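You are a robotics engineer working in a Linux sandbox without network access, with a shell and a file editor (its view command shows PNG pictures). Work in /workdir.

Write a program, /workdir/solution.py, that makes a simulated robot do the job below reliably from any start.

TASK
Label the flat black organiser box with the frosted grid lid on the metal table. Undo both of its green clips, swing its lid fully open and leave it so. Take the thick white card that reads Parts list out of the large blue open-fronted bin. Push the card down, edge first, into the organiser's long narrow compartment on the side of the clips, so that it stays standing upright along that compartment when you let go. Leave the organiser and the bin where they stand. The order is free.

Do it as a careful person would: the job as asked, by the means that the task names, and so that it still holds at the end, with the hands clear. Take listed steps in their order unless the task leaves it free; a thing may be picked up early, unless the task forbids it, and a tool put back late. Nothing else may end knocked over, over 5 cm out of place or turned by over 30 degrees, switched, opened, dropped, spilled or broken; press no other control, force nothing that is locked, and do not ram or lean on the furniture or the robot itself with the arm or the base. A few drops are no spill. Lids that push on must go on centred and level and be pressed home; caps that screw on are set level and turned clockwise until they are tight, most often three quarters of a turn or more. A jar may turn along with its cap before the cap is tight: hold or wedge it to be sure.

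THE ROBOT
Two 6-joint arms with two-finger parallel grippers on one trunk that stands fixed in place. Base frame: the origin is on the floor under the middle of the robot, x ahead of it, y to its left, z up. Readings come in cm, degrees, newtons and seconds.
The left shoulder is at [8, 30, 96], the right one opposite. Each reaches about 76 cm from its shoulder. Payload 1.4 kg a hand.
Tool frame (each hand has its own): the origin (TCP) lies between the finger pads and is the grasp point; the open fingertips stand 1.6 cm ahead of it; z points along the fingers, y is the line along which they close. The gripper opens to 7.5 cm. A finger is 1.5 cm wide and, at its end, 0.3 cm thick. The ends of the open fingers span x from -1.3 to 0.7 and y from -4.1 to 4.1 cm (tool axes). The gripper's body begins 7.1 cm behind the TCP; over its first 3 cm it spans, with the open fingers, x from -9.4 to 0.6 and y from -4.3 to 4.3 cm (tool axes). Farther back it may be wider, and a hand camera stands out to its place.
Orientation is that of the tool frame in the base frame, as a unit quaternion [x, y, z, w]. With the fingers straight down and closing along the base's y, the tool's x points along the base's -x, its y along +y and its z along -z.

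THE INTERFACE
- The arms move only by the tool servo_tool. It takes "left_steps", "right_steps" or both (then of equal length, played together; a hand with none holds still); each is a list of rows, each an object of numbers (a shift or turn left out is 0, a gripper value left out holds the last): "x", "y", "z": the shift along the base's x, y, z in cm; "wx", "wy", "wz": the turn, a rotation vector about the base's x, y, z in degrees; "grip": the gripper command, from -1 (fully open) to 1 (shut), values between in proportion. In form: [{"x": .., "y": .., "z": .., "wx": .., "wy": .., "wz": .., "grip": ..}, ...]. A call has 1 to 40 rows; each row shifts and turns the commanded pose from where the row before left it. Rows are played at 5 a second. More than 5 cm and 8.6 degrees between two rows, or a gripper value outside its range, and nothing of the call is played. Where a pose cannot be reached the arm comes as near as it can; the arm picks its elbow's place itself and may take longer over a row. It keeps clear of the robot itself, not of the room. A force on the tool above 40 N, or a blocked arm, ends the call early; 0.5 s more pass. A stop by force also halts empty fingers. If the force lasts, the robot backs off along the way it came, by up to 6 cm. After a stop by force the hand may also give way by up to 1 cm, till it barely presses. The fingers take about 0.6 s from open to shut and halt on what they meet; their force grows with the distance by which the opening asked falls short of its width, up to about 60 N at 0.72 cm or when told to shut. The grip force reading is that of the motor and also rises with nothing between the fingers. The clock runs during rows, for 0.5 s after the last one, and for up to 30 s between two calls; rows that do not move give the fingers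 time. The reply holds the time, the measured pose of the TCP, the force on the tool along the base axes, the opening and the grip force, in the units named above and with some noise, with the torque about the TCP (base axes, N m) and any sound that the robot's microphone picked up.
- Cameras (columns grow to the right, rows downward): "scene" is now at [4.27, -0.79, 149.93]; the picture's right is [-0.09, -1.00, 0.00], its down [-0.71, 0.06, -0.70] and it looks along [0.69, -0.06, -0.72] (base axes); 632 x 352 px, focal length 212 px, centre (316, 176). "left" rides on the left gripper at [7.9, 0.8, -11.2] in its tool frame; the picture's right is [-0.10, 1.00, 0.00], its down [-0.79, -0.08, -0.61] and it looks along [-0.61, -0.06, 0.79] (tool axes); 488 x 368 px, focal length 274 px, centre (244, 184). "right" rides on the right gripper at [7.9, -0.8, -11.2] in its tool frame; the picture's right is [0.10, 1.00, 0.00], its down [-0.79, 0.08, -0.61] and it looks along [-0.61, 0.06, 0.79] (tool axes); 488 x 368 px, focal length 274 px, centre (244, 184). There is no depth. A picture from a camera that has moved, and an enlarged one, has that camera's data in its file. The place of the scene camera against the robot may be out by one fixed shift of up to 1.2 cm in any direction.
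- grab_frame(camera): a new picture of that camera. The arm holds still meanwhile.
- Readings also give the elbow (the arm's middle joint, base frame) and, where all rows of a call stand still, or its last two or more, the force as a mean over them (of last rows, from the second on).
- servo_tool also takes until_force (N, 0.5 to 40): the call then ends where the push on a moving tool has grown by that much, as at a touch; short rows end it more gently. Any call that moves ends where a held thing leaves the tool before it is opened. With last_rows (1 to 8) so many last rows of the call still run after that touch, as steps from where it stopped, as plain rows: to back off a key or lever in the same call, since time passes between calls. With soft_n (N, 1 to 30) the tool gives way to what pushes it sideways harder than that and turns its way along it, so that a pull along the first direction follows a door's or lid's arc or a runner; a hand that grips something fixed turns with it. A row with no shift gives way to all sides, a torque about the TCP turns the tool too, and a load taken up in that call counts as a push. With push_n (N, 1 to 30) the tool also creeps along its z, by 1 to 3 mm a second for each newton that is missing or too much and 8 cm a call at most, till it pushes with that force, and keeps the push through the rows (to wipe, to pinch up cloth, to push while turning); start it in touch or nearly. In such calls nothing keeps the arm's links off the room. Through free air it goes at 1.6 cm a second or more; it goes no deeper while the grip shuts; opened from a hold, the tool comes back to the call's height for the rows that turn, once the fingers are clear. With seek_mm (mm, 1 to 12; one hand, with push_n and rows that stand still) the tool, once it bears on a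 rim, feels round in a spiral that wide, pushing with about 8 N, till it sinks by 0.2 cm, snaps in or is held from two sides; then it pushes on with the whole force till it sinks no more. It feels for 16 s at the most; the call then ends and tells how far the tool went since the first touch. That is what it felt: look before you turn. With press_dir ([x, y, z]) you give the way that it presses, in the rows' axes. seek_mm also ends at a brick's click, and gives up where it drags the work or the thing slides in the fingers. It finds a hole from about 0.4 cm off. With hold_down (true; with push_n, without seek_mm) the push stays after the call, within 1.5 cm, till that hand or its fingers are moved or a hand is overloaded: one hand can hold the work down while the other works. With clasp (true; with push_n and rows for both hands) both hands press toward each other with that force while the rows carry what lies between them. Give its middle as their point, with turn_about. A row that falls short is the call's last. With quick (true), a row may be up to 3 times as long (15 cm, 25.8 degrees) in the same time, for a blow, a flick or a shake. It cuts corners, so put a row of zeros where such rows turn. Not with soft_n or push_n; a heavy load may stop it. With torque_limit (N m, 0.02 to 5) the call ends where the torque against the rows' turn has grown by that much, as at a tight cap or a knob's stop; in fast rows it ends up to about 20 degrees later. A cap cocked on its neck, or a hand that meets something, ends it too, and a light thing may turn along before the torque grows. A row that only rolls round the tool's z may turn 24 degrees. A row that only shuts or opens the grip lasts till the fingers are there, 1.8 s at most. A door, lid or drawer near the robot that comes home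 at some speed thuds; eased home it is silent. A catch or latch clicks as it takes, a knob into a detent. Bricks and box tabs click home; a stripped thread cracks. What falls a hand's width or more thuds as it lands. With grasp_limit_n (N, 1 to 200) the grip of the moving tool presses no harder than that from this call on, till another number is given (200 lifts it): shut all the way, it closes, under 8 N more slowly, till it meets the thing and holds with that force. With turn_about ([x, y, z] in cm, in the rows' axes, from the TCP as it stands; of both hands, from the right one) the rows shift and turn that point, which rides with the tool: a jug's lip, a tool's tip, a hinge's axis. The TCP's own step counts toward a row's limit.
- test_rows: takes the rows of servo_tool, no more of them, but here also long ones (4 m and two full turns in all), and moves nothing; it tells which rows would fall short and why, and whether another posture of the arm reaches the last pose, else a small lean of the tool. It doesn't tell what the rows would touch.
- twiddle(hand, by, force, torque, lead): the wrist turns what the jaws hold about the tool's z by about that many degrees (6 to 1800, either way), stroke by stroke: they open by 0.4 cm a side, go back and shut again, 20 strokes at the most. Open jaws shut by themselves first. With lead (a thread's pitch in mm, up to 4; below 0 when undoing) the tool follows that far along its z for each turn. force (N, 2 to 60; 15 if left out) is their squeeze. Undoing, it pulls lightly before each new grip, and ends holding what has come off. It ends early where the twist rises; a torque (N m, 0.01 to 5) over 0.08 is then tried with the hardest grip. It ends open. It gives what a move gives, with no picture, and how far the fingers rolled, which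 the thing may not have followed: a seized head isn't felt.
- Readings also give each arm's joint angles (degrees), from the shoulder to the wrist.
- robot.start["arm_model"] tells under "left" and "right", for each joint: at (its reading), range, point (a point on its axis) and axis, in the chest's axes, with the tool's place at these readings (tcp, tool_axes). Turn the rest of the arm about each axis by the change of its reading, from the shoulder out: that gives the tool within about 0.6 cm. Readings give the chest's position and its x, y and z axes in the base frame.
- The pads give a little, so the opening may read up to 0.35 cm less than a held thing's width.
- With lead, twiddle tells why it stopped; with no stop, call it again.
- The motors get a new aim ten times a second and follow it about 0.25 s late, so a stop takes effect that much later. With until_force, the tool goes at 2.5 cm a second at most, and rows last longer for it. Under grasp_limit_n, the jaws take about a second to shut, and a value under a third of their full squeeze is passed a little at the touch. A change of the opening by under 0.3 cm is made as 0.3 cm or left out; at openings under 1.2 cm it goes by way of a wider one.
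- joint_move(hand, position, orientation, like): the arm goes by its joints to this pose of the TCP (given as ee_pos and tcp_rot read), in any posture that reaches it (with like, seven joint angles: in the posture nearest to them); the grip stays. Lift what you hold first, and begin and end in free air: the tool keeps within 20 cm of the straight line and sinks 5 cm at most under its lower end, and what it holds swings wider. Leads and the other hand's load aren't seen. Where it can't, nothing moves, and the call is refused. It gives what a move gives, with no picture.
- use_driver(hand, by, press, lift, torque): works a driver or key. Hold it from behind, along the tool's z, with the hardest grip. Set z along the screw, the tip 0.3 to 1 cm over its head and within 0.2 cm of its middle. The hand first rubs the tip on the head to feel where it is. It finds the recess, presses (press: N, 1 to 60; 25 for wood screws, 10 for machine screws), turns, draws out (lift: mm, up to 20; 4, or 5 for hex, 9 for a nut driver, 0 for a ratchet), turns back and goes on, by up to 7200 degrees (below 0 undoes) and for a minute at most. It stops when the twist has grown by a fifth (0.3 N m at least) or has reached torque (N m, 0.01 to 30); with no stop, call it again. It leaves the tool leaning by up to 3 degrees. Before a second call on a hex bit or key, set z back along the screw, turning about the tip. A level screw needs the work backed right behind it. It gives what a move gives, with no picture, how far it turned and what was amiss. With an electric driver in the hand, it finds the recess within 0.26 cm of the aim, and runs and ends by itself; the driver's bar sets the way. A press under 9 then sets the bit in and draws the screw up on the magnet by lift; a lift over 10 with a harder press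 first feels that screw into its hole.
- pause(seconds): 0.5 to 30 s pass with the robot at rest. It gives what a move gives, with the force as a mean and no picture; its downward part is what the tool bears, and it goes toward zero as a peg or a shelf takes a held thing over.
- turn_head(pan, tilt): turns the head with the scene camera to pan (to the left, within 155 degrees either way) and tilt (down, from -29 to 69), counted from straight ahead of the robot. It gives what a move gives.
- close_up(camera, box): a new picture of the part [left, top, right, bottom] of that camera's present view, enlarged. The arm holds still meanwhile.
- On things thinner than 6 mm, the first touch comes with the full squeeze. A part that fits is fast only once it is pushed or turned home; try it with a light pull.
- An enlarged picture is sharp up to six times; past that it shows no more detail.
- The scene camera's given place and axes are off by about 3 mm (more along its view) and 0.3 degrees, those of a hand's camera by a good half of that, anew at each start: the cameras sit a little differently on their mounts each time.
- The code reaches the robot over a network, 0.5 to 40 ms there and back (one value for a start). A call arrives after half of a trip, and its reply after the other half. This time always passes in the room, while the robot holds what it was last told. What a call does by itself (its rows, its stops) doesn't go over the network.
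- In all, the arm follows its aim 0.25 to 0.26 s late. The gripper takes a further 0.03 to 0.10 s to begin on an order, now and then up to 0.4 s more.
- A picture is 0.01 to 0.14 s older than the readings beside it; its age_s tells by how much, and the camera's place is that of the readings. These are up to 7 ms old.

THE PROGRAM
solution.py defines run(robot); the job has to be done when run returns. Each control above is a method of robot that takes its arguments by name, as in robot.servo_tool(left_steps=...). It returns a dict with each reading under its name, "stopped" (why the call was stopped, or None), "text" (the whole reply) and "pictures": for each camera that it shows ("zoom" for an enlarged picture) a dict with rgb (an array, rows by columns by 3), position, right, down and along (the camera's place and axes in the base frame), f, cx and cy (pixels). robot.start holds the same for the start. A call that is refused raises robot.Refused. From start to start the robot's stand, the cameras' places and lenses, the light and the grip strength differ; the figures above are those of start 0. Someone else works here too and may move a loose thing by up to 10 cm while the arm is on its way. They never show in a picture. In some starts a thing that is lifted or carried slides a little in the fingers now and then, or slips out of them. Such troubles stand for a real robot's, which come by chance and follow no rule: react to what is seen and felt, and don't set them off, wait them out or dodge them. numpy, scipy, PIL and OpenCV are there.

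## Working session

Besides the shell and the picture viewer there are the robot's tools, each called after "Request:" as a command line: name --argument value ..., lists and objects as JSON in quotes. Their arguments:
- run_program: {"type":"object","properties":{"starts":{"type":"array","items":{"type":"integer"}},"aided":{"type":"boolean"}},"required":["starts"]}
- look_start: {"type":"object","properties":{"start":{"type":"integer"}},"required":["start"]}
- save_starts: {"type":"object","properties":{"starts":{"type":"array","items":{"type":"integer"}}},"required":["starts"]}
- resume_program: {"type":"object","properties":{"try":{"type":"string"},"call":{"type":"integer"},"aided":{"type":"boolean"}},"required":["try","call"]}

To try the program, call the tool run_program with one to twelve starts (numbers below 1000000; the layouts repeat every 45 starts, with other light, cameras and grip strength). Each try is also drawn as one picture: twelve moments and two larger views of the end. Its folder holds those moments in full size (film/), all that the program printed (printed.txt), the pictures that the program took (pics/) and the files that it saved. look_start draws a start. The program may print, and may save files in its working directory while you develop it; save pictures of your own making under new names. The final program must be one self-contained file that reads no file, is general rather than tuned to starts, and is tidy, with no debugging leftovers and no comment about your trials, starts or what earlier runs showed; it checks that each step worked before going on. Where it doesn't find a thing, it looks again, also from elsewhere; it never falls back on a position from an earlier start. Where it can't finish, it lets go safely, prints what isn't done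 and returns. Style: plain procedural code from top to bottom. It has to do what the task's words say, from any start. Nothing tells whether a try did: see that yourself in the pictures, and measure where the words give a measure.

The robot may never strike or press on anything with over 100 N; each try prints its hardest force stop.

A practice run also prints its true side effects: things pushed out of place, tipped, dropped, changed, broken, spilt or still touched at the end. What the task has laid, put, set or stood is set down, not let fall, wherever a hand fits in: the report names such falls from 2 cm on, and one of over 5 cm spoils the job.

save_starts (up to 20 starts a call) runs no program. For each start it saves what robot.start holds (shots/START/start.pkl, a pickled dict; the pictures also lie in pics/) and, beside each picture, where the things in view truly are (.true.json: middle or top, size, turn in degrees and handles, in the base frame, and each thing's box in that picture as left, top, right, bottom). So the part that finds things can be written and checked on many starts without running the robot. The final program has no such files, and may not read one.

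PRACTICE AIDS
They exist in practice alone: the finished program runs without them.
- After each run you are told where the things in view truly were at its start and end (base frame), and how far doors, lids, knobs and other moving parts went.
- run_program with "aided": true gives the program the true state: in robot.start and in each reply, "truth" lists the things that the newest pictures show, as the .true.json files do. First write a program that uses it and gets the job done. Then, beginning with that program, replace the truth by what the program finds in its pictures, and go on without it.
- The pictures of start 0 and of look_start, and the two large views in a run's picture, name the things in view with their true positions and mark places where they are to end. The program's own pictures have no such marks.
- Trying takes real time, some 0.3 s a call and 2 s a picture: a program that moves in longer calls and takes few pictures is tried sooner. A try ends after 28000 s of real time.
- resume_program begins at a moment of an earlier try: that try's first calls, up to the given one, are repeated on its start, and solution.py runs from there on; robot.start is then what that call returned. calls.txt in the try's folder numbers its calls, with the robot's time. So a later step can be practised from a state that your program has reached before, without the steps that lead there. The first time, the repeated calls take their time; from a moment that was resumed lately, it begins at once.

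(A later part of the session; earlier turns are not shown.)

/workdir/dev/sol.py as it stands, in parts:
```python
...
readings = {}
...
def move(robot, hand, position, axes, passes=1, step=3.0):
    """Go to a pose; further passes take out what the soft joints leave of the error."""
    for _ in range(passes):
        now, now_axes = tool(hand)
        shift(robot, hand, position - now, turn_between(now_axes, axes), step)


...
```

```bash
cd /workdir; wc -l dev/sol.py; sed -n 1,330p dev/sol.py
```

```text
781 dev/sol.py
"""Undo the organiser's clips, swing its lid open and stand the "Parts list" card in it.

Lengths are in cm, angles in degrees. The organiser's own frame has its origin on the
table under its middle, x from the clips toward the hinge and z up.
"""
import itertools

import cv2
import numpy as np
from scipy.ndimage import gaussian_filter1d, map_coordinates
from scipy.optimize import least_squares
from scipy.spatial.transform import Rotation


# ---------------------------------------------------------------- geometry

def turned(x=0, y=0, z=0):
    return Rotation.from_rotvec([x, y, z], degrees=True).as_matrix()


def turn_between(start, end):
    return Rotation.from_matrix(end @ start.T).as_rotvec(degrees=True)


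def pointing(pitch, yaw=0, roll=0):
    """Tool axes with the fingers swung forward from straight down by pitch."""
    return turned(z=yaw) @ turned(y=-pitch) @ np.diag([-1.0, 1, -1]) @ turned(z=roll)


def cuboid(x, y, z):
    return np.array(list(itertools.product(x, y, z)), float)


def on(thing, points):
    """Points of a thing's own frame in the base frame."""
    return np.asarray(points, float) @ thing["axes"].T + thing["origin"]


def upright(x, y, z, yaw):
    return {"origin": np.array([x, y, z]), "axes": turned(z=yaw), "yaw": yaw}


EDGES = [(a, a | bit) for a in range(8) for bit in (1, 2, 4) if not a & bit]
CLIP_Y = (-8, 8)
CLIP_PIVOT = np.array([-7.8, 0, 2.5])
CLIP = np.array([cuboid((-8.95, -8.57), (-2, 2), (2.13, 2.87)),
                 cuboid((-8.95, -8.67), (-2, 2), (5.1, 6.4)),
                 cuboid((-8.95, -7.67), (-2, 2), (6.35, 6.53)),
                 cuboid((-8.95, -8.67), (-2, -1.29), (2.8, 5.2)),
                 cuboid((-8.95, -8.67), (1.29, 2), (2.8, 5.2)),
                 cuboid((-8.7, -7.7), (-2, -1.29), (2.13, 2.87)),
                 cuboid((-8.7, -7.7), (1.29, 2), (2.13, 2.87))])
LID_PIVOT = np.array([7.4, 0, 5.3])
LID_GRID = np.vstack([np.linspace([x, -10, 0.55], [x, 10, 0.55], 30) for x in (-11.1, -7.4, -3.7)]
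                     + [np.linspace([-13, y, 0.55], [-2, y, 0.55], 15) for y in 3.6 * np.arange(-2.5, 3)])
LID_CELLS = cuboid(3.7 * np.arange(-3.5, 0), 3.6 * np.arange(-2, 3), [0.55])
COMPARTMENT_X = -3.7
FLOOR_Z = 0.4
RIM_Z = 5.0
BIN = cuboid((-10.3, 10.3), (-11.55, 7.5), (0, 12.5))[None]

# The card's frame: origin in the middle of its lower edge, the lettered face toward -x.
CARD_EDGES = np.array([cuboid((-0.6, 0.6), (-7.5, 7.5), (16.45, 16.5)),
                       cuboid((-0.6, 0.6), (7.45, 7.5), (8, 16.5))])
LETTERS = np.array([[-0.6, y, z] for y, z in (
    (4.91, 11.48), (1.50, 10.61), (-0.77, 10.92), (-2.76, 10.99), (-5.07, 10.71),
    (3.01, 5.57), (1.55, 5.05), (1.56, 7.14), (-0.63, 5.04), (-2.90, 5.33))])
CARD_GRIP = np.array([0, 2.7, 14.8])
CARD_WEIGHT = 2.0
LIFT = 16


def clip_solids(box, angles):
    return on(box, np.concatenate([(CLIP - CLIP_PIVOT) @ turned(y=-angle).T + CLIP_PIVOT + [0, y, 0]
                                   for angle, y in zip(angles, CLIP_Y)]))


def on_lid(angle, points):
    """Points given from the hinge of the shut lid, in the organiser's frame."""
    return np.asarray(points, float) @ turned(y=angle).T + LID_PIVOT


# ---------------------------------------------------------------- arms

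SIDE = {"left": 1, "right": -1}
JOINT_STIFFNESS = np.array([80, 80, 80, 80, 10, 10, 10.0])
MOST_GIVE = 6.5
readings = {}


def tool(hand):
    return (np.array(readings[hand + "_ee_pos"]),
            Rotation.from_quat(readings[hand + "_tcp_rot"]).as_matrix())


def play(robot, hand, rows, **options):
    readings.update(robot.servo_tool(**{hand + "_steps": rows}, **options))
    if readings["stopped"]:
        raise RuntimeError(f"the {hand} hand was stopped: {readings['stopped']}")


def shift(robot, hand, by, turn=(0, 0, 0), step=3.0):
    count = int(max(np.linalg.norm(by) / step, np.linalg.norm(turn) / 7)) + 1
    row = dict(zip(("x", "y", "z", "wx", "wy", "wz"), (np.r_[by, turn] / count).tolist()))
    for first in range(0, count, 40):
        play(robot, hand, [row] * min(40, count - first))


def move(robot, hand, position, axes, passes=1, step=3.0):
    """Go to a pose; further passes take out what the soft joints leave of the error."""
    for _ in range(passes):
        now, now_axes = tool(hand)
        shift(robot, hand, position - now, turn_between(now_axes, axes), step)


def grip(robot, hand, gap, force=200):
    play(robot, hand, [{"grip": 1 - gap / 3.75}], grasp_limit_n=force)


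def posture(model, angles):
    """The tool's place and axes at these joint angles, and each joint's axis and a point on it."""
    turn, offset, axes, points = np.eye(3), np.zeros(3), [], []
    for axis, point, rest, angle in zip(np.array(model["axis"]), np.array(model["point"]), model["at"], angles):
        axes.append(turn @ axis)
        points.append(turn @ point + offset)
        joint = turned(*axis * (angle - rest))
        offset, turn = offset + turn @ (point - joint @ point), turn @ joint
    return turn @ model["tcp"] + offset, turn @ np.transpose(model["tool_axes"]), axes, points


def give_for(robot, hand, force):
    """Shift and turn of the command that make the soft arm push with this force at its tips.

    The push is cut down where the arm would lag so far that it counts as blocked.
    """
    model, angles = robot.start["arm_model"][hand], readings[hand + "_joint angles"]
    position, axes, joint_axes, joint_points = posture(model, angles)
    levers = np.cross(joint_axes, position + 1.6 * axes[:, 2] - joint_points)
    bend = levers @ force / 100 / JOINT_STIFFNESS
    bend *= min(1, MOST_GIVE / np.linalg.norm(bend @ levers))
    bent, bent_axes, _, _ = posture(model, angles + np.degrees(bend))
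    return bent - position, turn_between(axes, bent_axes)


def touch_down(robot, hand):
    """Lower the hand in short steps till it no longer follows them."""
    shift(robot, hand, [0, 0, -1.5], step=0.5)
    for height in tool(hand)[0][2] - 0.7 * np.arange(1, 12):
        shift(robot, hand, [0, 0, -0.7], step=0.4)
        if tool(hand)[0][2] > height + 0.5:
            return
    raise RuntimeError(f"the {hand} hand touches nothing")


def pitch_to_reach(hand, position, least):
    """The farther from its shoulder a hand works, the flatter it has to point."""
    distance = np.hypot(position[0] - 8, position[1] - 30 * SIDE[hand])
    return float(np.clip(2.4 * (distance - 39), least, 65))


def park(robot, hand):
    home = np.array([27, 38 * SIDE[hand], 104.0])
    position, axes = tool(hand)
    if np.linalg.norm(position - home) < 3:
        return
    if position[0] > 33 and abs(position[1]) < 28:
        move(robot, hand, np.array([31, position[1], max(position[2], 102)]), axes)
    move(robot, hand, home, pointing(45))


# ---------------------------------------------------------------- pictures

def picture(robot, camera):
    return robot.grab_frame(camera=camera)["pictures"][camera]


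def scene_views(robot):
    """Scene pictures from one head pose after the other, for as long as more are wanted."""
    for pan, tilt in ((0, 50), (25, 55), (-25, 55), (0, 35)):
        if np.abs(np.subtract(readings["head pan, tilt"], (pan, tilt))).max() > 2:
            readings.update(robot.turn_head(pan=pan, tilt=tilt))
        yield picture(robot, "scene")


def close_up(robot, whole, points):
    """An enlarged scene picture that holds these points."""
    pixels = project(whole, points).reshape(-1, 2)
    size = np.array(whole["rgb"].shape[1::-1])
    half = size * np.clip((np.ptp(pixels, axis=0) / size).max(), 1 / 6, 1) / 2
    middle = np.clip((pixels.min(0) + pixels.max(0)) / 2, half, size - half)
    box = np.r_[middle - half, middle + half].round().astype(int).tolist()
    return robot.close_up(camera="scene", box=box)["pictures"]["zoom"]


def project(pic, points):
    seen = (points - pic["position"]) @ np.array([pic["right"], pic["down"], pic["along"]]).T
    return pic["f"] * seen[..., :2] / np.maximum(seen[..., 2:], 1) + [pic["cx"] - 0.5, pic["cy"] - 0.5]


def ray(pic, pixel):
    across = (np.asarray(pixel) + 0.5 - [pic["cx"], pic["cy"]]) / pic["f"]
    return across @ np.array([pic["right"], pic["down"]]) + pic["along"]


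def sample(image, pixels, order=1):
    return map_coordinates(image, [pixels[..., 1], pixels[..., 0]], order=order, mode="nearest")


def draw(pic, solids):
    mask = np.zeros(pic["rgb"].shape[:2], np.uint8)
    for corners in project(pic, solids):
        cv2.fillConvexPoly(mask, cv2.convexHull(np.round(corners * 16).astype(np.int32)), 1, shift=4)
    return mask


def colours(pic, blur=0.8):
    return cv2.split(cv2.GaussianBlur(pic["rgb"].astype(np.float32), (0, 0), blur))


def greenness(pic):
    red, green, blue = colours(pic, 0.1)
    return np.maximum(np.minimum(green - red, 4 * (green - blue) + 20), 0)


def green_mask(pic):
    red, green, blue = colours(pic)
    return ((green > 1.6 * red + 15) & (green > 1.05 * blue)).astype(np.uint8)


def blue_mask(pic):
    red, green, blue = colours(pic)
    return (blue > 1.7 * np.maximum(red, green) + 6).astype(np.uint8)


def blueness(pic):
    red, green, blue = colours(pic, 0.1)
    return 150 * np.maximum(blue - np.maximum(red, green), 0) / (blue + 20)


def whiteness(pic):
    return pic["rgb"].min(2).astype(np.float32)


def white_in_bin(pic):
    """Whiteness inside the outline of the largest blue patch."""
    contours, _ = cv2.findContours(blue_mask(pic), cv2.RETR_EXTERNAL, cv2.CHAIN_APPROX_SIMPLE)
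    inside = np.zeros(pic["rgb"].shape[:2], np.uint8)
    if contours:
        cv2.fillConvexPoly(inside, cv2.convexHull(max(contours, key=cv2.contourArea)), 1)
    return whiteness(pic) * cv2.erode(inside, np.ones((5, 5)))


def patches(mask, least, most=np.inf):
    """Middles of a mask's patches of this size, the largest first."""
    _, _, stats, middles = cv2.connectedComponentsWithStats(mask.astype(np.uint8))
    areas = stats[:, cv2.CC_STAT_AREA]
    return middles[[i for i in np.argsort(-areas) if i and least < areas[i] < most]]


def outline(pic, solids):
    """Points on the solids' silhouette: as blends of their corners, in pixels, and their normals."""
    corners = project(pic, solids).reshape(-1, 2)
    blends, normals = [np.zeros((0, len(corners)))], [np.zeros((0, 2))]
    for first, (a, b) in itertools.product(range(0, len(corners), 8), EDGES):
        along = corners[first + b] - corners[first + a]
        count = int(min(np.linalg.norm(along), 400) / 4)
        if count:
            blend = np.zeros((count, len(corners)))
            blend[:, first + a] = (np.arange(count) + 0.5) / count
            blend[:, first + b] = 1 - blend[:, first + a]
            blends.append(blend)
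            normals.append(np.tile([along[1], -along[0]] / np.linalg.norm(along), (count, 1)))
    blends, normals, mask = np.vstack(blends), np.vstack(normals), draw(pic, solids)
    pixels = project(pic, blends @ solids.reshape(-1, 3))
    outward = sample(mask, pixels - 1.6 * normals, 0).astype(int) - sample(mask, pixels + 1.6 * normals, 0)
    keep = (outward != 0) & (pixels > 3).all(1) & (pixels < np.array(mask.shape[::-1]) - 4).all(1)
    return blends[keep], pixels[keep], (normals * outward[:, None])[keep]


def fit(pic, image, model, guess, spread, start=None, reaches=(20, 14, 10, 7, 5, 3, 3)):
    """Tune a model's figures till its silhouette lies where the image falls off.

    Gives the figures and the share of the silhouette that found its edge.
    """
    figures = np.array(guess if start is None else start, float)
    prior = 1 / np.square(spread)
    for reach in reaches:
        blends, pixels, normals = outline(pic, model(figures))
        if len(pixels) < 20:
            return figures, 0.0
        offsets = np.arange(-reach, reach + 0.1, 0.25)
        profiles = sample(image, pixels[:, None] + offsets[:, None] * normals[:, None])
        fall = -4 * gaussian_filter1d(profiles, 3, axis=1, order=1, mode="nearest")
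        edges = pixels + offsets[np.argmax(fall * np.exp(-0.5 * (offsets / reach) ** 2), 1), None] * normals
        found = fall.max(1) > 4

        def misfit(values):
            return ((project(pic, blends @ model(values).reshape(-1, 3)) - edges) * normals).sum(1)[found]

        for _ in range(3):
            errors = misfit(figures)
            slopes = np.array([misfit(figures + nudge) - errors for nudge in 0.01 * np.eye(len(figures))]) / 0.01
            weighted = slopes * 0.25 / (1 + (4 * errors / reach) ** 2)
            figures -= np.linalg.solve(weighted @ slopes.T + np.diag(prior),
                                       weighted @ errors + prior * (figures - guess))
    return figures, (abs(misfit(figures)) < 1.2).sum() / len(pixels)


def contrast(pic, image, solids):
    """How much brighter the image is on the solids than round about them."""
    shape = draw(pic, solids)
    ring = cv2.dilate(shape, np.ones((15, 15), np.uint8)) - shape
    return cv2.mean(image, shape)[0] - cv2.mean(image, ring)[0] if ring.any() else 0


def best_shift(pic, image, solids, reach, step):
    """The shift across the view at which the solids have the most contrast."""
    steps = np.arange(-reach, reach + step / 2, step)
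    shifts = np.array(list(itertools.product(steps, steps))) @ [pic["right"], pic["down"]]
    return max(shifts, key=lambda by: contrast(pic, image, solids + by))


def overlap(pic, mask, solids):
    """How well the solids cover the mask round about them, from 0 to 1."""
    shape = draw(pic, solids)
    near = cv2.dilate(shape, np.ones((31, 31), np.uint8))
    return (shape & mask).sum() / max((shape | mask & near).sum(), 1)


# ---------------------------------------------------------------- finding things
```

```bash
cd /workdir; sed -n 331,760p dev/sol.py
```

```text
def clip_pairs(pic):
    """Pairs of green spots that may be the clips, with the pose they suggest; darkest wall first."""
    pairs = []
    for spots in itertools.permutations(patches(cv2.dilate(green_mask(pic), np.ones((3, 3))), 25, 900), 2):
        right, left = [-way / way[2] for way in ray(pic, spots)]
        apart = left - right
        yaw = np.degrees(np.arctan2(-apart[0], apart[1]))
        middle = pic["position"] + (left + right) / 2 * np.ptp(CLIP_Y) / np.linalg.norm(apart)
        if abs(yaw) < 60 and 25 < middle[0] < 75 and abs(middle[1]) < 50 and 65 < middle[2] < 110:
            pose = np.r_[middle - turned(z=yaw) @ [-9.2, 0, 3.8], yaw]
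            wall = on(upright(*pose), np.linspace([-7.4, -5, 3], [-7.4, 5, 3], 11))
            pairs.append((np.median(sample(pic["rgb"].max(2), project(pic, wall))), spots, pose))
    return [pair[1:] for pair in sorted(pairs, key=lambda pair: pair[0])[:2]]


def fit_organiser(whole, spots, pose, pic):
    """Fit the clips in an enlarged picture, trying each of them shut and undone."""
    def model(figures):
        return clip_solids(upright(*figures[:4]), figures[4:])

    def off_the_spots(trial, angles):
        return (project(whole, model(np.r_[trial, angles]).reshape(2, -1, 3).mean(1)) - spots).ravel()

    mask, image, results = green_mask(pic), greenness(pic), []
    for angles in itertools.product((0, 72), repeat=2):
        guess = np.r_[least_squares(off_the_spots, pose, args=(angles,)).x, angles]
        guess[:3] += best_shift(pic, image, model(guess), 1.5, 0.3)
        figures, _ = fit(pic, image, model, guess, [3, 3, 3, 10, 10, 10], reaches=(10, 10, 7, 7, 5, 5, 3, 3))
        results.append((overlap(pic, mask, model(figures)), figures))
    score, figures = max(results, key=lambda result: result[0])
    return {**upright(*figures[:4]), "clips": figures[4:], "view": pic} if score > 0.6 else None


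def see_organiser(robot, whole):
    """The organiser as the scene camera shows it now, or None."""
    for spots, pose in clip_pairs(whole):
        surroundings = on(upright(*pose), cuboid((-12, 8), (-14, 14), (0, 27)))
        box = fit_organiser(whole, spots, pose, close_up(robot, whole, surroundings))
        if box:
            return box
    return None


def find_organiser(robot):
    """Take both hands out of the view and look for the organiser, turning the head if need be."""
    for hand in SIDE:
        park(robot, hand)
    for whole in scene_views(robot):
        box = see_organiser(robot, whole)
        if box:
            return box
    raise RuntimeError("the organiser was not found")


def lid_angle(box):
    """The opening at which the picture's thin bright lines lie on the lid's grid and not in its cells."""
    pic = box["view"]
    lines = cv2.morphologyEx(cv2.GaussianBlur(whiteness(pic), (0, 0), 1), cv2.MORPH_TOPHAT, np.ones((11, 11)))
    lines = cv2.GaussianBlur(np.minimum(lines, 25), (0, 0), 1.5)

    def brightness(angle, points):
        return sample(lines, project(pic, on(box, on_lid(angle, points)))).mean()

    return max(range(112), key=lambda angle: brightness(angle, LID_GRID) - brightness(angle, LID_CELLS))


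def fit_card_in_bin(pic, bin_):
    """Search the bin for the card's white top and near edge, then fit them."""
    line = np.vstack([np.linspace([0, -4, 16.5], [0, 7.5, 16.5], 20), np.linspace([0, 7.5, 16], [0, 7.5, 9], 10)])
    feet = on(bin_, cuboid(np.arange(-6, 6.1, 0.5), np.arange(-13, 11, 0.4), [FLOOR_Z]))[:, None]
    white, trials = cv2.GaussianBlur(white_in_bin(pic), (0, 0), 2), []
    for yaw in range(45, 136, 5):
        middle, left, right = [sample(white, project(pic, feet + (line + [x, 0, 0]) @ turned(z=yaw).T)).mean(1)
                               for x in (0, 1.3, -1.3)]
        scores = middle - 0.6 * left - 0.3 * right
        trials.append((scores.max(), np.r_[feet[scores.argmax(), 0], yaw, 0]))
    score, guess = max(trials, key=lambda trial: trial[0])

    def card(figures):
        return {**upright(*figures[:4]), "axes": turned(z=figures[3]) @ turned(y=figures[4])}

    figures, share = fit(pic, whiteness(pic), lambda figures: on(card(figures), CARD_EDGES), guess,
                         [2, 2, 0.02, 8, 8], reaches=(8, 8, 6, 5, 3, 3))
    return card(figures) if score > 50 and share > 0.4 else None


def see_bin(robot, whole, table):
    """The large blue bin on a table of this height, or None."""
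    for way in ray(whole, patches(blue_mask(whole), 800)):
        middle = whole["position"] + way * (table + 6 - whole["position"][2]) / way[2]
        if not (way[2] < 0 and 30 < middle[0] < 80 and abs(middle[1]) < 60):
            continue
        pic = close_up(robot, whole, middle + cuboid((-13, 13), (-16, 16), (-6, 10)))
        fits = [fit(pic, blueness(pic), lambda figures: on(upright(*figures), BIN), np.r_[middle[:2], table, yaw],
                    [5, 5, 0.02, 15], reaches=(40, 30, 20, 14, 10, 7, 5, 3)) for yaw in (-20, 0, 20)]
        figures, share = max(fits, key=lambda result: result[1])
        if share > 0.4:
            return {**upright(*figures), "view": pic}
    return None


def find_bin_and_card(robot, table):
    for whole in scene_views(robot):
        bin_ = see_bin(robot, whole, table)
        card = bin_ and fit_card_in_bin(bin_["view"], bin_)
        if card:
            return bin_, card
    raise RuntimeError("no card was found standing in the bin")


def read_card(pic, expected):
    """The card's pose from the middles of its printed letters, or None if they are not seen."""
    grey = np.mean(colours(pic, 0.6), axis=0)
    paper = cv2.morphologyEx(grey, cv2.MORPH_CLOSE, np.ones((19, 19)))
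    spots = patches((grey < 0.55 * paper) & (paper > 70), 10, 1500)
    middle = LETTERS.mean(0)
    spots = spots[np.linalg.norm(spots - project(pic, on(expected, middle)), axis=1) < 0.2 * pic["f"]]
    if len(spots) < 7:
        return None

    def card(change):
        axes = expected["axes"] @ turned(*change[3:])
        return {"origin": on(expected, middle) + change[:3] - axes @ middle, "axes": axes}

    def pair_up(pixels):
        distances = np.linalg.norm(pixels[..., None, :] - spots, axis=-1)
        return spots[distances.argmin(-1)], distances.min(-1)

    trials = []
    for droop, lean in itertools.product(range(-32, 33, 4), (-12, -6, 0, 6, 12)):
        pixels = project(pic, on(card(np.r_[0, 0, 0, droop, lean, 0]), LETTERS))
        matches, distances = pair_up(pixels + (spots - pixels[[3, 8], None]).reshape(-1, 1, 2))
        costs = np.minimum(distances, 12).sum(1)
        trials.append((costs.min(), matches[costs.argmin()], distances[costs.argmin()]))
    _, matches, distances = min(trials, key=lambda trial: trial[0])
    change = np.zeros(6)
    for limit in (12, 4, 1.5):
        good = distances < limit
        if good.sum() < 7:
            return None
        change = least_squares(lambda trial: (project(pic, on(card(trial), LETTERS)) - matches)[good].ravel(),
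                               change, loss="soft_l1", f_scale=0.5).x
        matches, distances = pair_up(project(pic, on(card(change), LETTERS)))
    return card(change)


def sight(robot, hand, solids, image_of):
    """Compare solids that the scene camera placed with the hand camera's view of them.

    Gives the shift and turn by which the hand truly lies off its readings.
    """
    pic, tcp = picture(robot, hand), tool(hand)[0]
    image = image_of(pic)

    def model(error):
        return (solids - tcp - error[:3]) @ turned(*error[3:]) + tcp

    start = np.r_[-best_shift(pic, image, solids, 3.6, 0.4), 0, 0, 0]
    error, share = fit(pic, image, model, np.zeros(6), [1.5, 1.5, 1.5, 4, 4, 4], start)
    if share < 0.45 or np.linalg.norm(error[:3]) > 4 or np.linalg.norm(error[3:]) > 12:
        raise RuntimeError(f"the {hand} hand does not see its work where it was")
    return error[:3], turned(*error[3:])


def sight_clips(robot, hand, box):
    return sight(robot, hand, clip_solids(box, box["clips"]), greenness)


def confirm_card(robot, card):
    """Make sure that the left hand's camera shows the card's white edge where it was."""
    pic, edges = picture(robot, "left"), on(card, CARD_EDGES)
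    image = white_in_bin(pic)
    if contrast(pic, image, edges + best_shift(pic, image, edges, 2.4, 0.3)) < 40:
        raise RuntimeError("the card is no longer where it was")


# ---------------------------------------------------------------- the clips

def swing_clip(robot, hand, box, pivot, first):
    """Pull the gripped clip from its first angle round to its stop, harder where its catch holds it."""
    start, start_axes = tool(hand)
    arm = np.array([-0.85, 0, 3.75])
    held = start_axes.T @ (pivot + box["axes"] @ turned(y=-first) @ arm - start)
    aim, aim_axes, force, last = start, start_axes, 1.5, first
    for _ in range(30):
        position, axes = tool(hand)
        now = box["axes"].T @ (position + axes @ held - pivot)
        angle = np.degrees(np.arctan2(-now[0], now[2]) - np.arctan2(-arm[0], arm[2]))
        if angle > 86 or (angle > 62 and force > 4):
            break
        force, last = (min(force + 1, 14) if angle - last < 4 else 2), angle
        goal = min(angle + 8, 90)
        pull = box["axes"] @ turned(y=-angle - 12 if angle > 25 else 5) @ [-force, 0, 0]
        give, give_turn = give_for(robot, hand, pull)
        axes = turned(*box["axes"][:, 1] * -0.3 * (goal - first)) @ start_axes
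        position = pivot + box["axes"] @ turned(y=-goal) @ arm - axes @ held + give
        axes = turned(*give_turn) @ axes
        shift(robot, hand, position - aim, turn_between(aim_axes, axes), step=0.6)
        aim, aim_axes = position, axes
    position, axes = tool(hand)
    shift(robot, hand, position - aim, turn_between(aim_axes, axes))


def clips_undone(box):
    return min(box["clips"]) > 67


def undo_clip(robot, box):
    """One hand holds the light box down by its lid while the other takes a shut clip by its sides."""
    first, y = min(zip(box["clips"], CLIP_Y))
    side = np.sign(y)
    hand, holder = ("left", "right") if side > 0 else ("right", "left")
    rest = on(box, [-3, -3.5 * side, 6.1])
    holding = pointing(pitch_to_reach(holder, rest, 22), box["yaw"] + 35 * side)
    rest = rest - holding @ [0.3, 0, 1.6]
    pivot = on(box, CLIP_PIVOT + [0, y, 0])
    top = pivot + box["axes"] @ turned(y=-first) @ [-0.5, 0, 3.55]
    working = pointing(pitch_to_reach(hand, top, 35), box["yaw"])
    top = top - 1.6 * working[:, 2]

    grip(robot, holder, 0)
    move(robot, holder, on(box, [-16, -8 * side, 16]), holding)
    move(robot, holder, rest + [0, 0, 5], holding, passes=2)
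    grip(robot, hand, 7.5)
    move(robot, hand, on(box, [-18, 1.5 * y, 14]), working)
    move(robot, hand, on(box, [-12.5, y, 9]), working, passes=2)
    sight_clips(robot, hand, box)

    touch_down(robot, holder)
    press, press_turn = give_for(robot, holder, [0, 0, -12])
    try:
        shift(robot, holder, press, press_turn, step=0.5)
        off, tilt = sight_clips(robot, hand, box)
        grip(robot, hand, 5.6)
        move(robot, hand, top - off - 1.5 * working[:, 2], tilt.T @ working, passes=2)
        move(robot, hand, top - off, tilt.T @ working, passes=2, step=0.5)
        grip(robot, hand, 0, force=12)
        if not 3.4 < readings[hand + "_finger_gap"] < 4.5:
            raise RuntimeError("the fingers missed the clip")
        swing_clip(robot, hand, box, pivot - off, first)
    finally:
        grip(robot, hand, 5.6)
        shift(robot, hand, box["axes"] @ [-3, 0, 5])
        shift(robot, holder, -press, -press_turn, step=1)
        shift(robot, holder, [0, 0, 5])


# ---------------------------------------------------------------- the lid

def lid_open(box):
    return lid_angle(box) > 101


def swing_lid(robot, box):
    """Lift the lid's lip on the lower of two open fingers and carry it round to its stop."""
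    angle = lid_angle(box)
    axes = pointing(75, box["yaw"], -90)
    finger = axes @ [-0.3, 3.75, 1.6]
    grip(robot, "right", 7.5)
    move(robot, "right", on(box, [-18, -2, 12]), pointing(60, box["yaw"], -60))
    off, tilt = np.zeros(3), np.eye(3)

    def finger_to(point, passes=1, step=1.0):
        move(robot, "right", on(box, point) - finger - off, tilt.T @ axes, passes, step)

    for x, y in ((-14.5, -4), (-11.5, -3)):
        finger_to([x, y, 3.8], passes=2, step=2)
        off, tilt = sight_clips(robot, "right", box)
    try:
        if angle < 15:
            finger_to([-9.2, -2, 4.1], passes=2)
            finger_to([-7.5, -2, 3.9], passes=2, step=0.5)
            shift(robot, "right", box["axes"] @ [0.3, 0, 3.6], step=0.5)
        else:
            finger_to(on_lid(max(angle - 20, 7), [-19, -2, -0.3]))
        for goal in np.linspace(max(angle - 20, 10), 107, 9):
            finger_to(on_lid(goal, [-13.3, -2, -0.3]))
    finally:
        shift(robot, "right", box["axes"] @ [-3, 0, 0.5], step=0.5)
        shift(robot, "right", box["axes"] @ [-10, 0, 0])


# ---------------------------------------------------------------- the card

def holds_card():
    return 0.9 < readings["left_finger_gap"] < 1.35


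def grip_card(robot, bin_, card):
    """Grip the card by its faces near its upper corner; gives its pose in the hand."""
    axes = card["axes"] @ pointing(80, -90)
    hold = on(card, CARD_GRIP)
    back = card["axes"][:, 1]
    grip(robot, "left", 7.5)
    move(robot, "left", hold + 15 * back + [0, 0, 8], pointing(40, card["yaw"] - 90))
    move(robot, "left", hold + 10 * back + [0, 0, 7], pointing(40, card["yaw"] - 90), passes=2)
    confirm_card(robot, card)
    move(robot, "left", hold + 8 * back + [0, 0, 1], axes, passes=2)
    off, tilt = sight(robot, "left", on(bin_, BIN), blueness)
    grip(robot, "left", 5.5)
    move(robot, "left", hold - off, tilt.T @ axes, passes=2, step=1.5)
    grip(robot, "left", 0)
    if not holds_card():
        let_go(robot)
        raise RuntimeError("the fingers do not hold the card alone")
    position, axes = tool("left")
    return {"origin": axes.T @ (card["origin"] - off - position), "axes": axes.T @ card["axes"]}


def lift_card(robot):
    """Take up the card's weight and draw it straight out of the bin."""
    position, axes = tool("left")
    sag, sag_turn = give_for(robot, "left", [0, 0, CARD_WEIGHT])
    shift(robot, "left", sag + [0, 0, 2], sag_turn, step=0.7)
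    for height in (4, LIFT):
        move(robot, "left", position + [0, 0, height], axes, step=1.5)


def put_card_back(robot, position, axes):
    """Set the card down again at the pose of the hand at which it was gripped."""
    now, now_axes = tool("left")
    if np.linalg.norm((now - position)[:2]) > 3:
        move(robot, "left", np.r_[now[:2], position[2] + LIFT], now_axes, step=1.5)
        move(robot, "left", position + [0, 0, LIFT], axes, passes=2)
    move(robot, "left", position, axes, passes=2, step=1)


def open_gently(robot):
    for gap in (1.8, 2.6, 7.5):
        if readings["left_finger_gap"] < gap - 0.3:
            grip(robot, "left", gap)


def let_go(robot):
    open_gently(robot)
    shift(robot, "left", [0, 0, 8], step=1.5)


def stance(box, card):
    """The card's foot, and its droop, lean and twist, in the organiser's frame."""
    return (box["axes"].T @ (card["origin"] - box["origin"]),
            box["axes"].T @ turn_between(box["axes"], card["axes"]))


def over_compartment(box, held, height):
    """The hand's pose that holds the card upright over the compartment, its lower edge at this height."""
    axes = box["axes"] @ held["axes"].T
    return on(box, [COMPARTMENT_X + 0.5, -0.5, height]) - axes @ held["origin"], axes


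def carry_card(robot, box, held):
    """Go the first half of the way level, to clear the bin's wall, and the second half downward."""
    position, axes = tool("left")
    goal, goal_axes = over_compartment(box, held, RIM_Z + 3)
    shift(robot, "left", (goal - position) * [0.5, 0.5, 0], turn_between(axes, goal_axes) / 2)
    move(robot, "left", goal, goal_axes, passes=2, step=1.2)


def see_held_card(robot, held):
    """Measure the organiser and the card in one picture; gives them and the card's pose in the hand."""
    position, axes = tool("left")
    for whole in scene_views(robot):
        box = see_organiser(robot, whole)
        card = box and read_card(box["view"], {"origin": position + axes @ held["origin"],
                                               "axes": axes @ held["axes"]})
        if card:
            return box, card, {"origin": axes.T @ (card["origin"] - position), "axes": axes.T @ card["axes"]}
    raise RuntimeError("the card is not seen over the organiser")


def stand_card(robot, box, held):
    """Lower the card into the compartment, plumb it, push it to the floor and let go once it stands."""
    box, card, held = see_held_card(robot, held)
    move(robot, "left", *over_compartment(box, held, RIM_Z + 1.5), passes=2, step=1.5)
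    for _ in range(8):
        move(robot, "left", *over_compartment(box, held, FLOOR_Z + 1.5), passes=2, step=1)
        box, card, held = see_held_card(robot, held)
        foot, (droop, lean, twist) = stance(box, card)
        if abs(lean) > 1.2 or abs(droop) > 2 or abs(twist) > 4 or abs(foot[0] - COMPARTMENT_X) > 1.4:
            continue
        press, press_turn = give_for(robot, "left", [0, 0, -CARD_WEIGHT])
        shift(robot, "left", press + [0, 0, FLOOR_Z - foot[2]], press_turn, step=0.3)
        box, card, _ = see_held_card(robot, held)
        foot, (droop, lean, twist) = stance(box, card)
        if abs(lean) < 2.2 and foot[2] < FLOOR_Z + 0.5:
            open_gently(robot)
            robot.pause(seconds=1)
            box, card, held = see_held_card(robot, held)
            if stands(box, card):
                return
            grip(robot, "left", 0)
        shift(robot, "left", -press, -press_turn, step=0.5)
    raise RuntimeError("the card would not stand")


def stands(box, card):
    foot, (droop, lean, twist) = stance(box, card)
    return (abs(foot[0] - COMPARTMENT_X) < 2.5 and abs(foot[1]) < 4.5 and foot[2] < FLOOR_Z + 1
            and max(abs(droop), abs(lean)) < 4 and abs(twist) < 12)


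def card_stands(box):
    card = read_card(box["view"], {"origin": on(box, [COMPARTMENT_X, 0, FLOOR_Z]), "axes": box["axes"]})
    return card is not None and stands(box, card)


def move_card(robot, box):
    """Take the card from the bin to the organiser; if that fails with it in the hand, put it back."""
    held = grip_card(robot, *find_bin_and_card(robot, box["origin"][2]))
    source = tool("left")
    try:
        lift_card(robot)
        carry_card(robot, box, held)
        stand_card(robot, box, held)
    except (RuntimeError, robot.Refused):
        if holds_card():
            put_card_back(robot, *source)
        raise
    finally:
        let_go(robot)


# ---------------------------------------------------------------- the job

def work_until(robot, box, done, step, tries):
    """Do a step, and look again after it, until it is seen to be done."""
    while not done(box):
        if not tries:
            raise RuntimeError("no tries are left")
```

```bash
cd /workdir; sed -n 756,790p dev/sol.py; cat dev/dbg.py; cat dev/sum.sh; ls; ls tries 2>/dev/null | tail -20
```

```text
def work_until(robot, box, done, step, tries):
    """Do a step, and look again after it, until it is seen to be done."""
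    while not done(box):
        if not tries:
            raise RuntimeError("no tries are left")
        tries -= 1
        try:
            step(robot, box)
        except (RuntimeError, robot.Refused) as trouble:
            print("Looking again:", trouble)
        box = find_organiser(robot)
    return box


def run(robot):
    readings.update(robot.start)
    to_do = ["undo the clips", "open the lid", "stand the card in the organiser"]
    try:
        box = work_until(robot, find_organiser(robot), clips_undone, undo_clip, tries=7)
        to_do.pop(0)
        box = work_until(robot, box, lid_open, swing_lid, tries=4)
        to_do.pop(0)
        work_until(robot, box, card_stands, move_card, tries=4)
        print("The clips are undone, the lid is open and the card stands in the organiser.")
    except (RuntimeError, robot.Refused) as trouble:
        print(f"Not done: {', '.join(to_do)} ({trouble}).")


import pickle, inspect, builtins
np.set_printoptions(precision=2,suppress=True,linewidth=170)
ARM={'left': {'at': [0.08, 26.69, 0.0, 93.19, 59.76, 90.38, -0.24], 'range': [[-148.0, 173.0], [-88.0, 118.0], [0.0, 0.0], [2.0, 175.0], [-88.0, 88.0], [2.0, 178.0], [-118.0, 118.0]], 'point': [[6.0, 30.0, -4.09], [8.0, 29.99, 0.0], [8.0, 29.99, 0.0], [19.86, 29.98, 23.59], [44.09, 29.94, 16.58], [48.09, 29.94, 9.21], [44.16, 29.97, 5.65]], 'axis': [[0.0, 0.0, -1.0], [0.0015, 1.0, 0.0], [0.0, 0.0, 0.0], [0.0015, 1.0, 0.0], [0.0015, 1.0, 0.0], [1.0, -0.0015, 0.0062], [-0.0062, -0.0066, 1.0]], 'slides': [False, False, False, False, False, False, False], 'tcp': [39.84, 30.08, -7.47], 'tool_axes': [[-1.0, 0.0057, -0.0062], [0.0057, 1.0, 0.0066], [0.0062, 0.0066, -1.0]]}, 'right': {'at': [-0.27, 26.86, 0.0, 93.34, 60.54, 89.94, -0.31], 'range': [[-148.0, 173.0], [-88.0, 118.0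], [0.0, 0.0], [2.0, 175.0], [-88.0, 88.0], [2.0, 178.0], [-118.0, 118.0]], 'point': [[6.0, -30.0, -4.09], [8.0, -30.01, 0.0], [8.0, -30.01, 0.0], [19.93, -30.06, 23.55], [44.12, -30.17, 16.41], [47.97, -30.19, 8.96], [43.98, -30.17, 5.48]], 'axis': [[0.0, 0.0, 1.0], [0.0046, 1.0, 0.0], [0.0, 0.0, 0.0], [0.0046, 1.0, 0.0], [0.0046, 1.0, 0.0], [-0.9999, 0.0046, 0.0131], [-0.0131, 0.0012, -0.9999]], 'slides': [False, False, False, False, False, False, False], 'tcp': [39.41, -30.16, -7.56], 'tool_axes': [[-0.9999, -0.0008, 0.0131], [-0.0008, 1.0, 0.0012], [-0.0131, 0.0012, -0.9999]]}}
LOG=[]; TRUTH={}; TR=open('trace.txt','w')
def tr(*a): builtins.print(f"{readings.get('time',0):5.0f}",*a,file=TR,flush=True)
def print(*a): builtins.print(*a); tr('PRINT',*a)
def tr_truth(*names):
    T=TRUTH; g=lambda n,*k:' '.join(str(T[n].get(x)) for x in k) if n in T else ''
    d=dict(clips=g('near organiser front clip','now')+' '+g('near organiser rear clip','now'),lid=g('near organiser lid','now'),org=g('parts organiser','centre','yaw','tilt'),bin=g('stacking bin','centre','yaw'),card=g('parts manual','centre','yaw','tilt','foot_top_z'))
    return '| '+' '.join(f'{n} {d[n]}' for n in names) if T else ''
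class Spy:
    def __init__(s,r): s.r=r; s.start=dict(r.start); s.Refused=r.Refused; s.start['arm_model']=s.start.get('arm_model') or ARM; s.note(r.start,'start')
    def note(s,rep,name):
        for t in rep.get('truth') or []:
            old=TRUTH.get(t['name'])
            if old and 'yaw' in t and 'tilt' in t and 'centre' in t and 'near org' not in t['name'] and np.linalg.norm(np.subtract(old['centre'],t['centre']))>1.0 and not(t['name']=='parts manual' and 0.7<rep.get('left_finger_gap',readings['left_finger_gap'])<1.6):
                tr('JUMP',t['name'],old['centre'],'->',t['centre'],t['yaw'],t['tilt'],'L',rep.get('left_ee_pos'),'R',rep.get('right_ee_pos'))
            TRUTH[t['name']]=t
        by=[f.function for f in inspect.stack(0)[2:12]]
        for c,p in (rep.get('pictures') or {}).items():
            LOG.append(dict(cam=c,pic=p,r={k:v for k,v in readings.items() if k not in('pictures','truth','text')},truth=dict(TRUTH),by=by))
        if name=='servo_tool':
            odd=[l for l in rep['text'].split('\n') if not l.startswith(('time','left_','right_','chest','head','left joints','right joints','stops so far'))]
            if odd: tr('NOTE',[b for b in by if b not in('play','shift','move','w','g')][:1],' '.join(odd)[:200])
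            if 'touch_down' in by or (by[:3]==['play','shift','undo_clip']): tr('   _',rep['left_ee_pos'],rep['right_ee_pos'],rep['left_force'][2],rep['right_force'][2],tr_truth('org'))
            if 'swing_lid' in by: tr('   ;',rep['right_ee_pos'],rep['right_force'],tr_truth('lid','org'))
            if 'move_card' in by: tr('   .',rep['left_ee_pos'],rep['left_finger_gap'],tr_truth('card'),[round(a) for a in rep['left_joint angles']],tr_truth('bin'))
    def __getattr__(s,n):
        f=getattr(s.r,n)
        def g(**k):
            rep=f(**k); s.note(rep,n); return rep
        return g
def wrap(name,show):
    f=globals()[name]
    def w(*a,**k):
        r=f(*a,**k); t=show(r,*a)
        if t: tr(name,t)
        return r
    globals()[name]=w
LAST={}
wrap('fit',lambda r,*a:LAST.update(fit=r))
_sight=sight
def sight(*a,**k):
    try: return _sight(*a,**k)
    finally: tr('sight',a[1],a[3].__name__,LAST['fit'][0],round(LAST['fit'][1],2))
wrap('find_organiser',lambda b,*a:f"{b['origin']} {b['yaw']:.1f} {b['clips']} {tr_truth('org','clips','lid')}")
wrap('lid_angle',lambda r,*a:str(r))
wrap('find_bin_and_card',lambda r,*a:f"{r[0]['origin']} {r[0]['yaw']:.1f} {r[1]['origin']} {turn_between(turned(z=90),r[1]['axes'])} {LAST['fit'][1]:.2f} {tr_truth('bin','card')}")
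wrap('stance',lambda r,*a:f"{r[0]} {r[1]} {tr_truth('card')}" if inspect.stack(0)[2].function!='stands' or 1 else '')
_give=give_for
def give_for(robot,hand,force):
    f=inspect.stack(0)[1]
    if f.function=='swing_clip': tr('   ,',hand,round(f.frame.f_locals['angle']),f.frame.f_locals['force'],tr_truth('clips','org'),readings[hand+'_force'])
    return _give(robot,hand,force)
wrap('see_held_card',lambda r,robot,held:f"moved in hand {r[1]['axes'].T@tool('left')[1]@(r[2]['origin']-held['origin'])} {r[1]['axes'].T@tool('left')[1]@turn_between(held['axes'],r[2]['axes'])}")
_con=contrast
def contrast(*a):
    r=_con(*a)
    if inspect.currentframe().f_back.f_code.co_name=='confirm_card': tr('confirm',round(r))
    return r
_run=run
def run(robot):
    try: _run(Spy(robot))
    finally:
        tr('END',tr_truth('org','clips','lid','bin','card')); pickle.dump(LOG,open('log.pkl','wb'))
#!/bin/bash
# compact summary of runs matching $1
for d in /workdir/runs/$1; do echo "== $(basename $d)"; t=$d/trace.txt
grep -E '   ,' $t | awk '{if($3!=h||$4+0<l-20){if(h)printf "F%s->%s; ",m,l;h=$3;m=0;printf "%s ",h}; if($5+0>m&&$4+0<40)m=$5+0; l=$4+0} END{printf "F%s->%s\n",m,l}'
grep -E 'NOTE|JUMP|PRINT' $t | grep -v 'heard: click$' | grep -v 'The clips are undone' | cut -c1-190
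grep 'see_held' $t | head -1 | cut -c1-110
grep stance $t | awk 'END{print NR" stances"}' | tr '\n' ' '; grep END $t | cut -c8-; done
dev
pics
runs
shots
solution.py
start0
tmp
```

```bash
cd /workdir; python3 - <<'E'
p='dev/sol.py'; s=open(p).read()
s=s.replace('''    move(robot, "left", goal, goal_axes, passes=2, step=1.2)

''','''    move(robot, "left", goal, goal_axes, passes=2, step=1.2)
    settle(robot)

''')
s=s.replace('''def grip(robot, hand, gap, force=200):''','''def settle(robot):
    readings.update(robot.pause(seconds=1))


def grip(robot, hand, gap, force=200):''')
s=s.replace('''            robot.pause(seconds=1)
''','''            settle(robot)
''')
open(p,'w').write(s)
E
grep -n "settle" dev/sol.py; cat dev/sol.py dev/dbg.py > solution.py; ls runs | tail -12
```

```text
116:def settle(robot):
692:    settle(robot)
723:            settle(robot)
035_start6
036_start22
036_start23
036_start24
036_start25
036_start26
036_start6
037_start6
038_start23
039_start6
040_start23
041_start23
```

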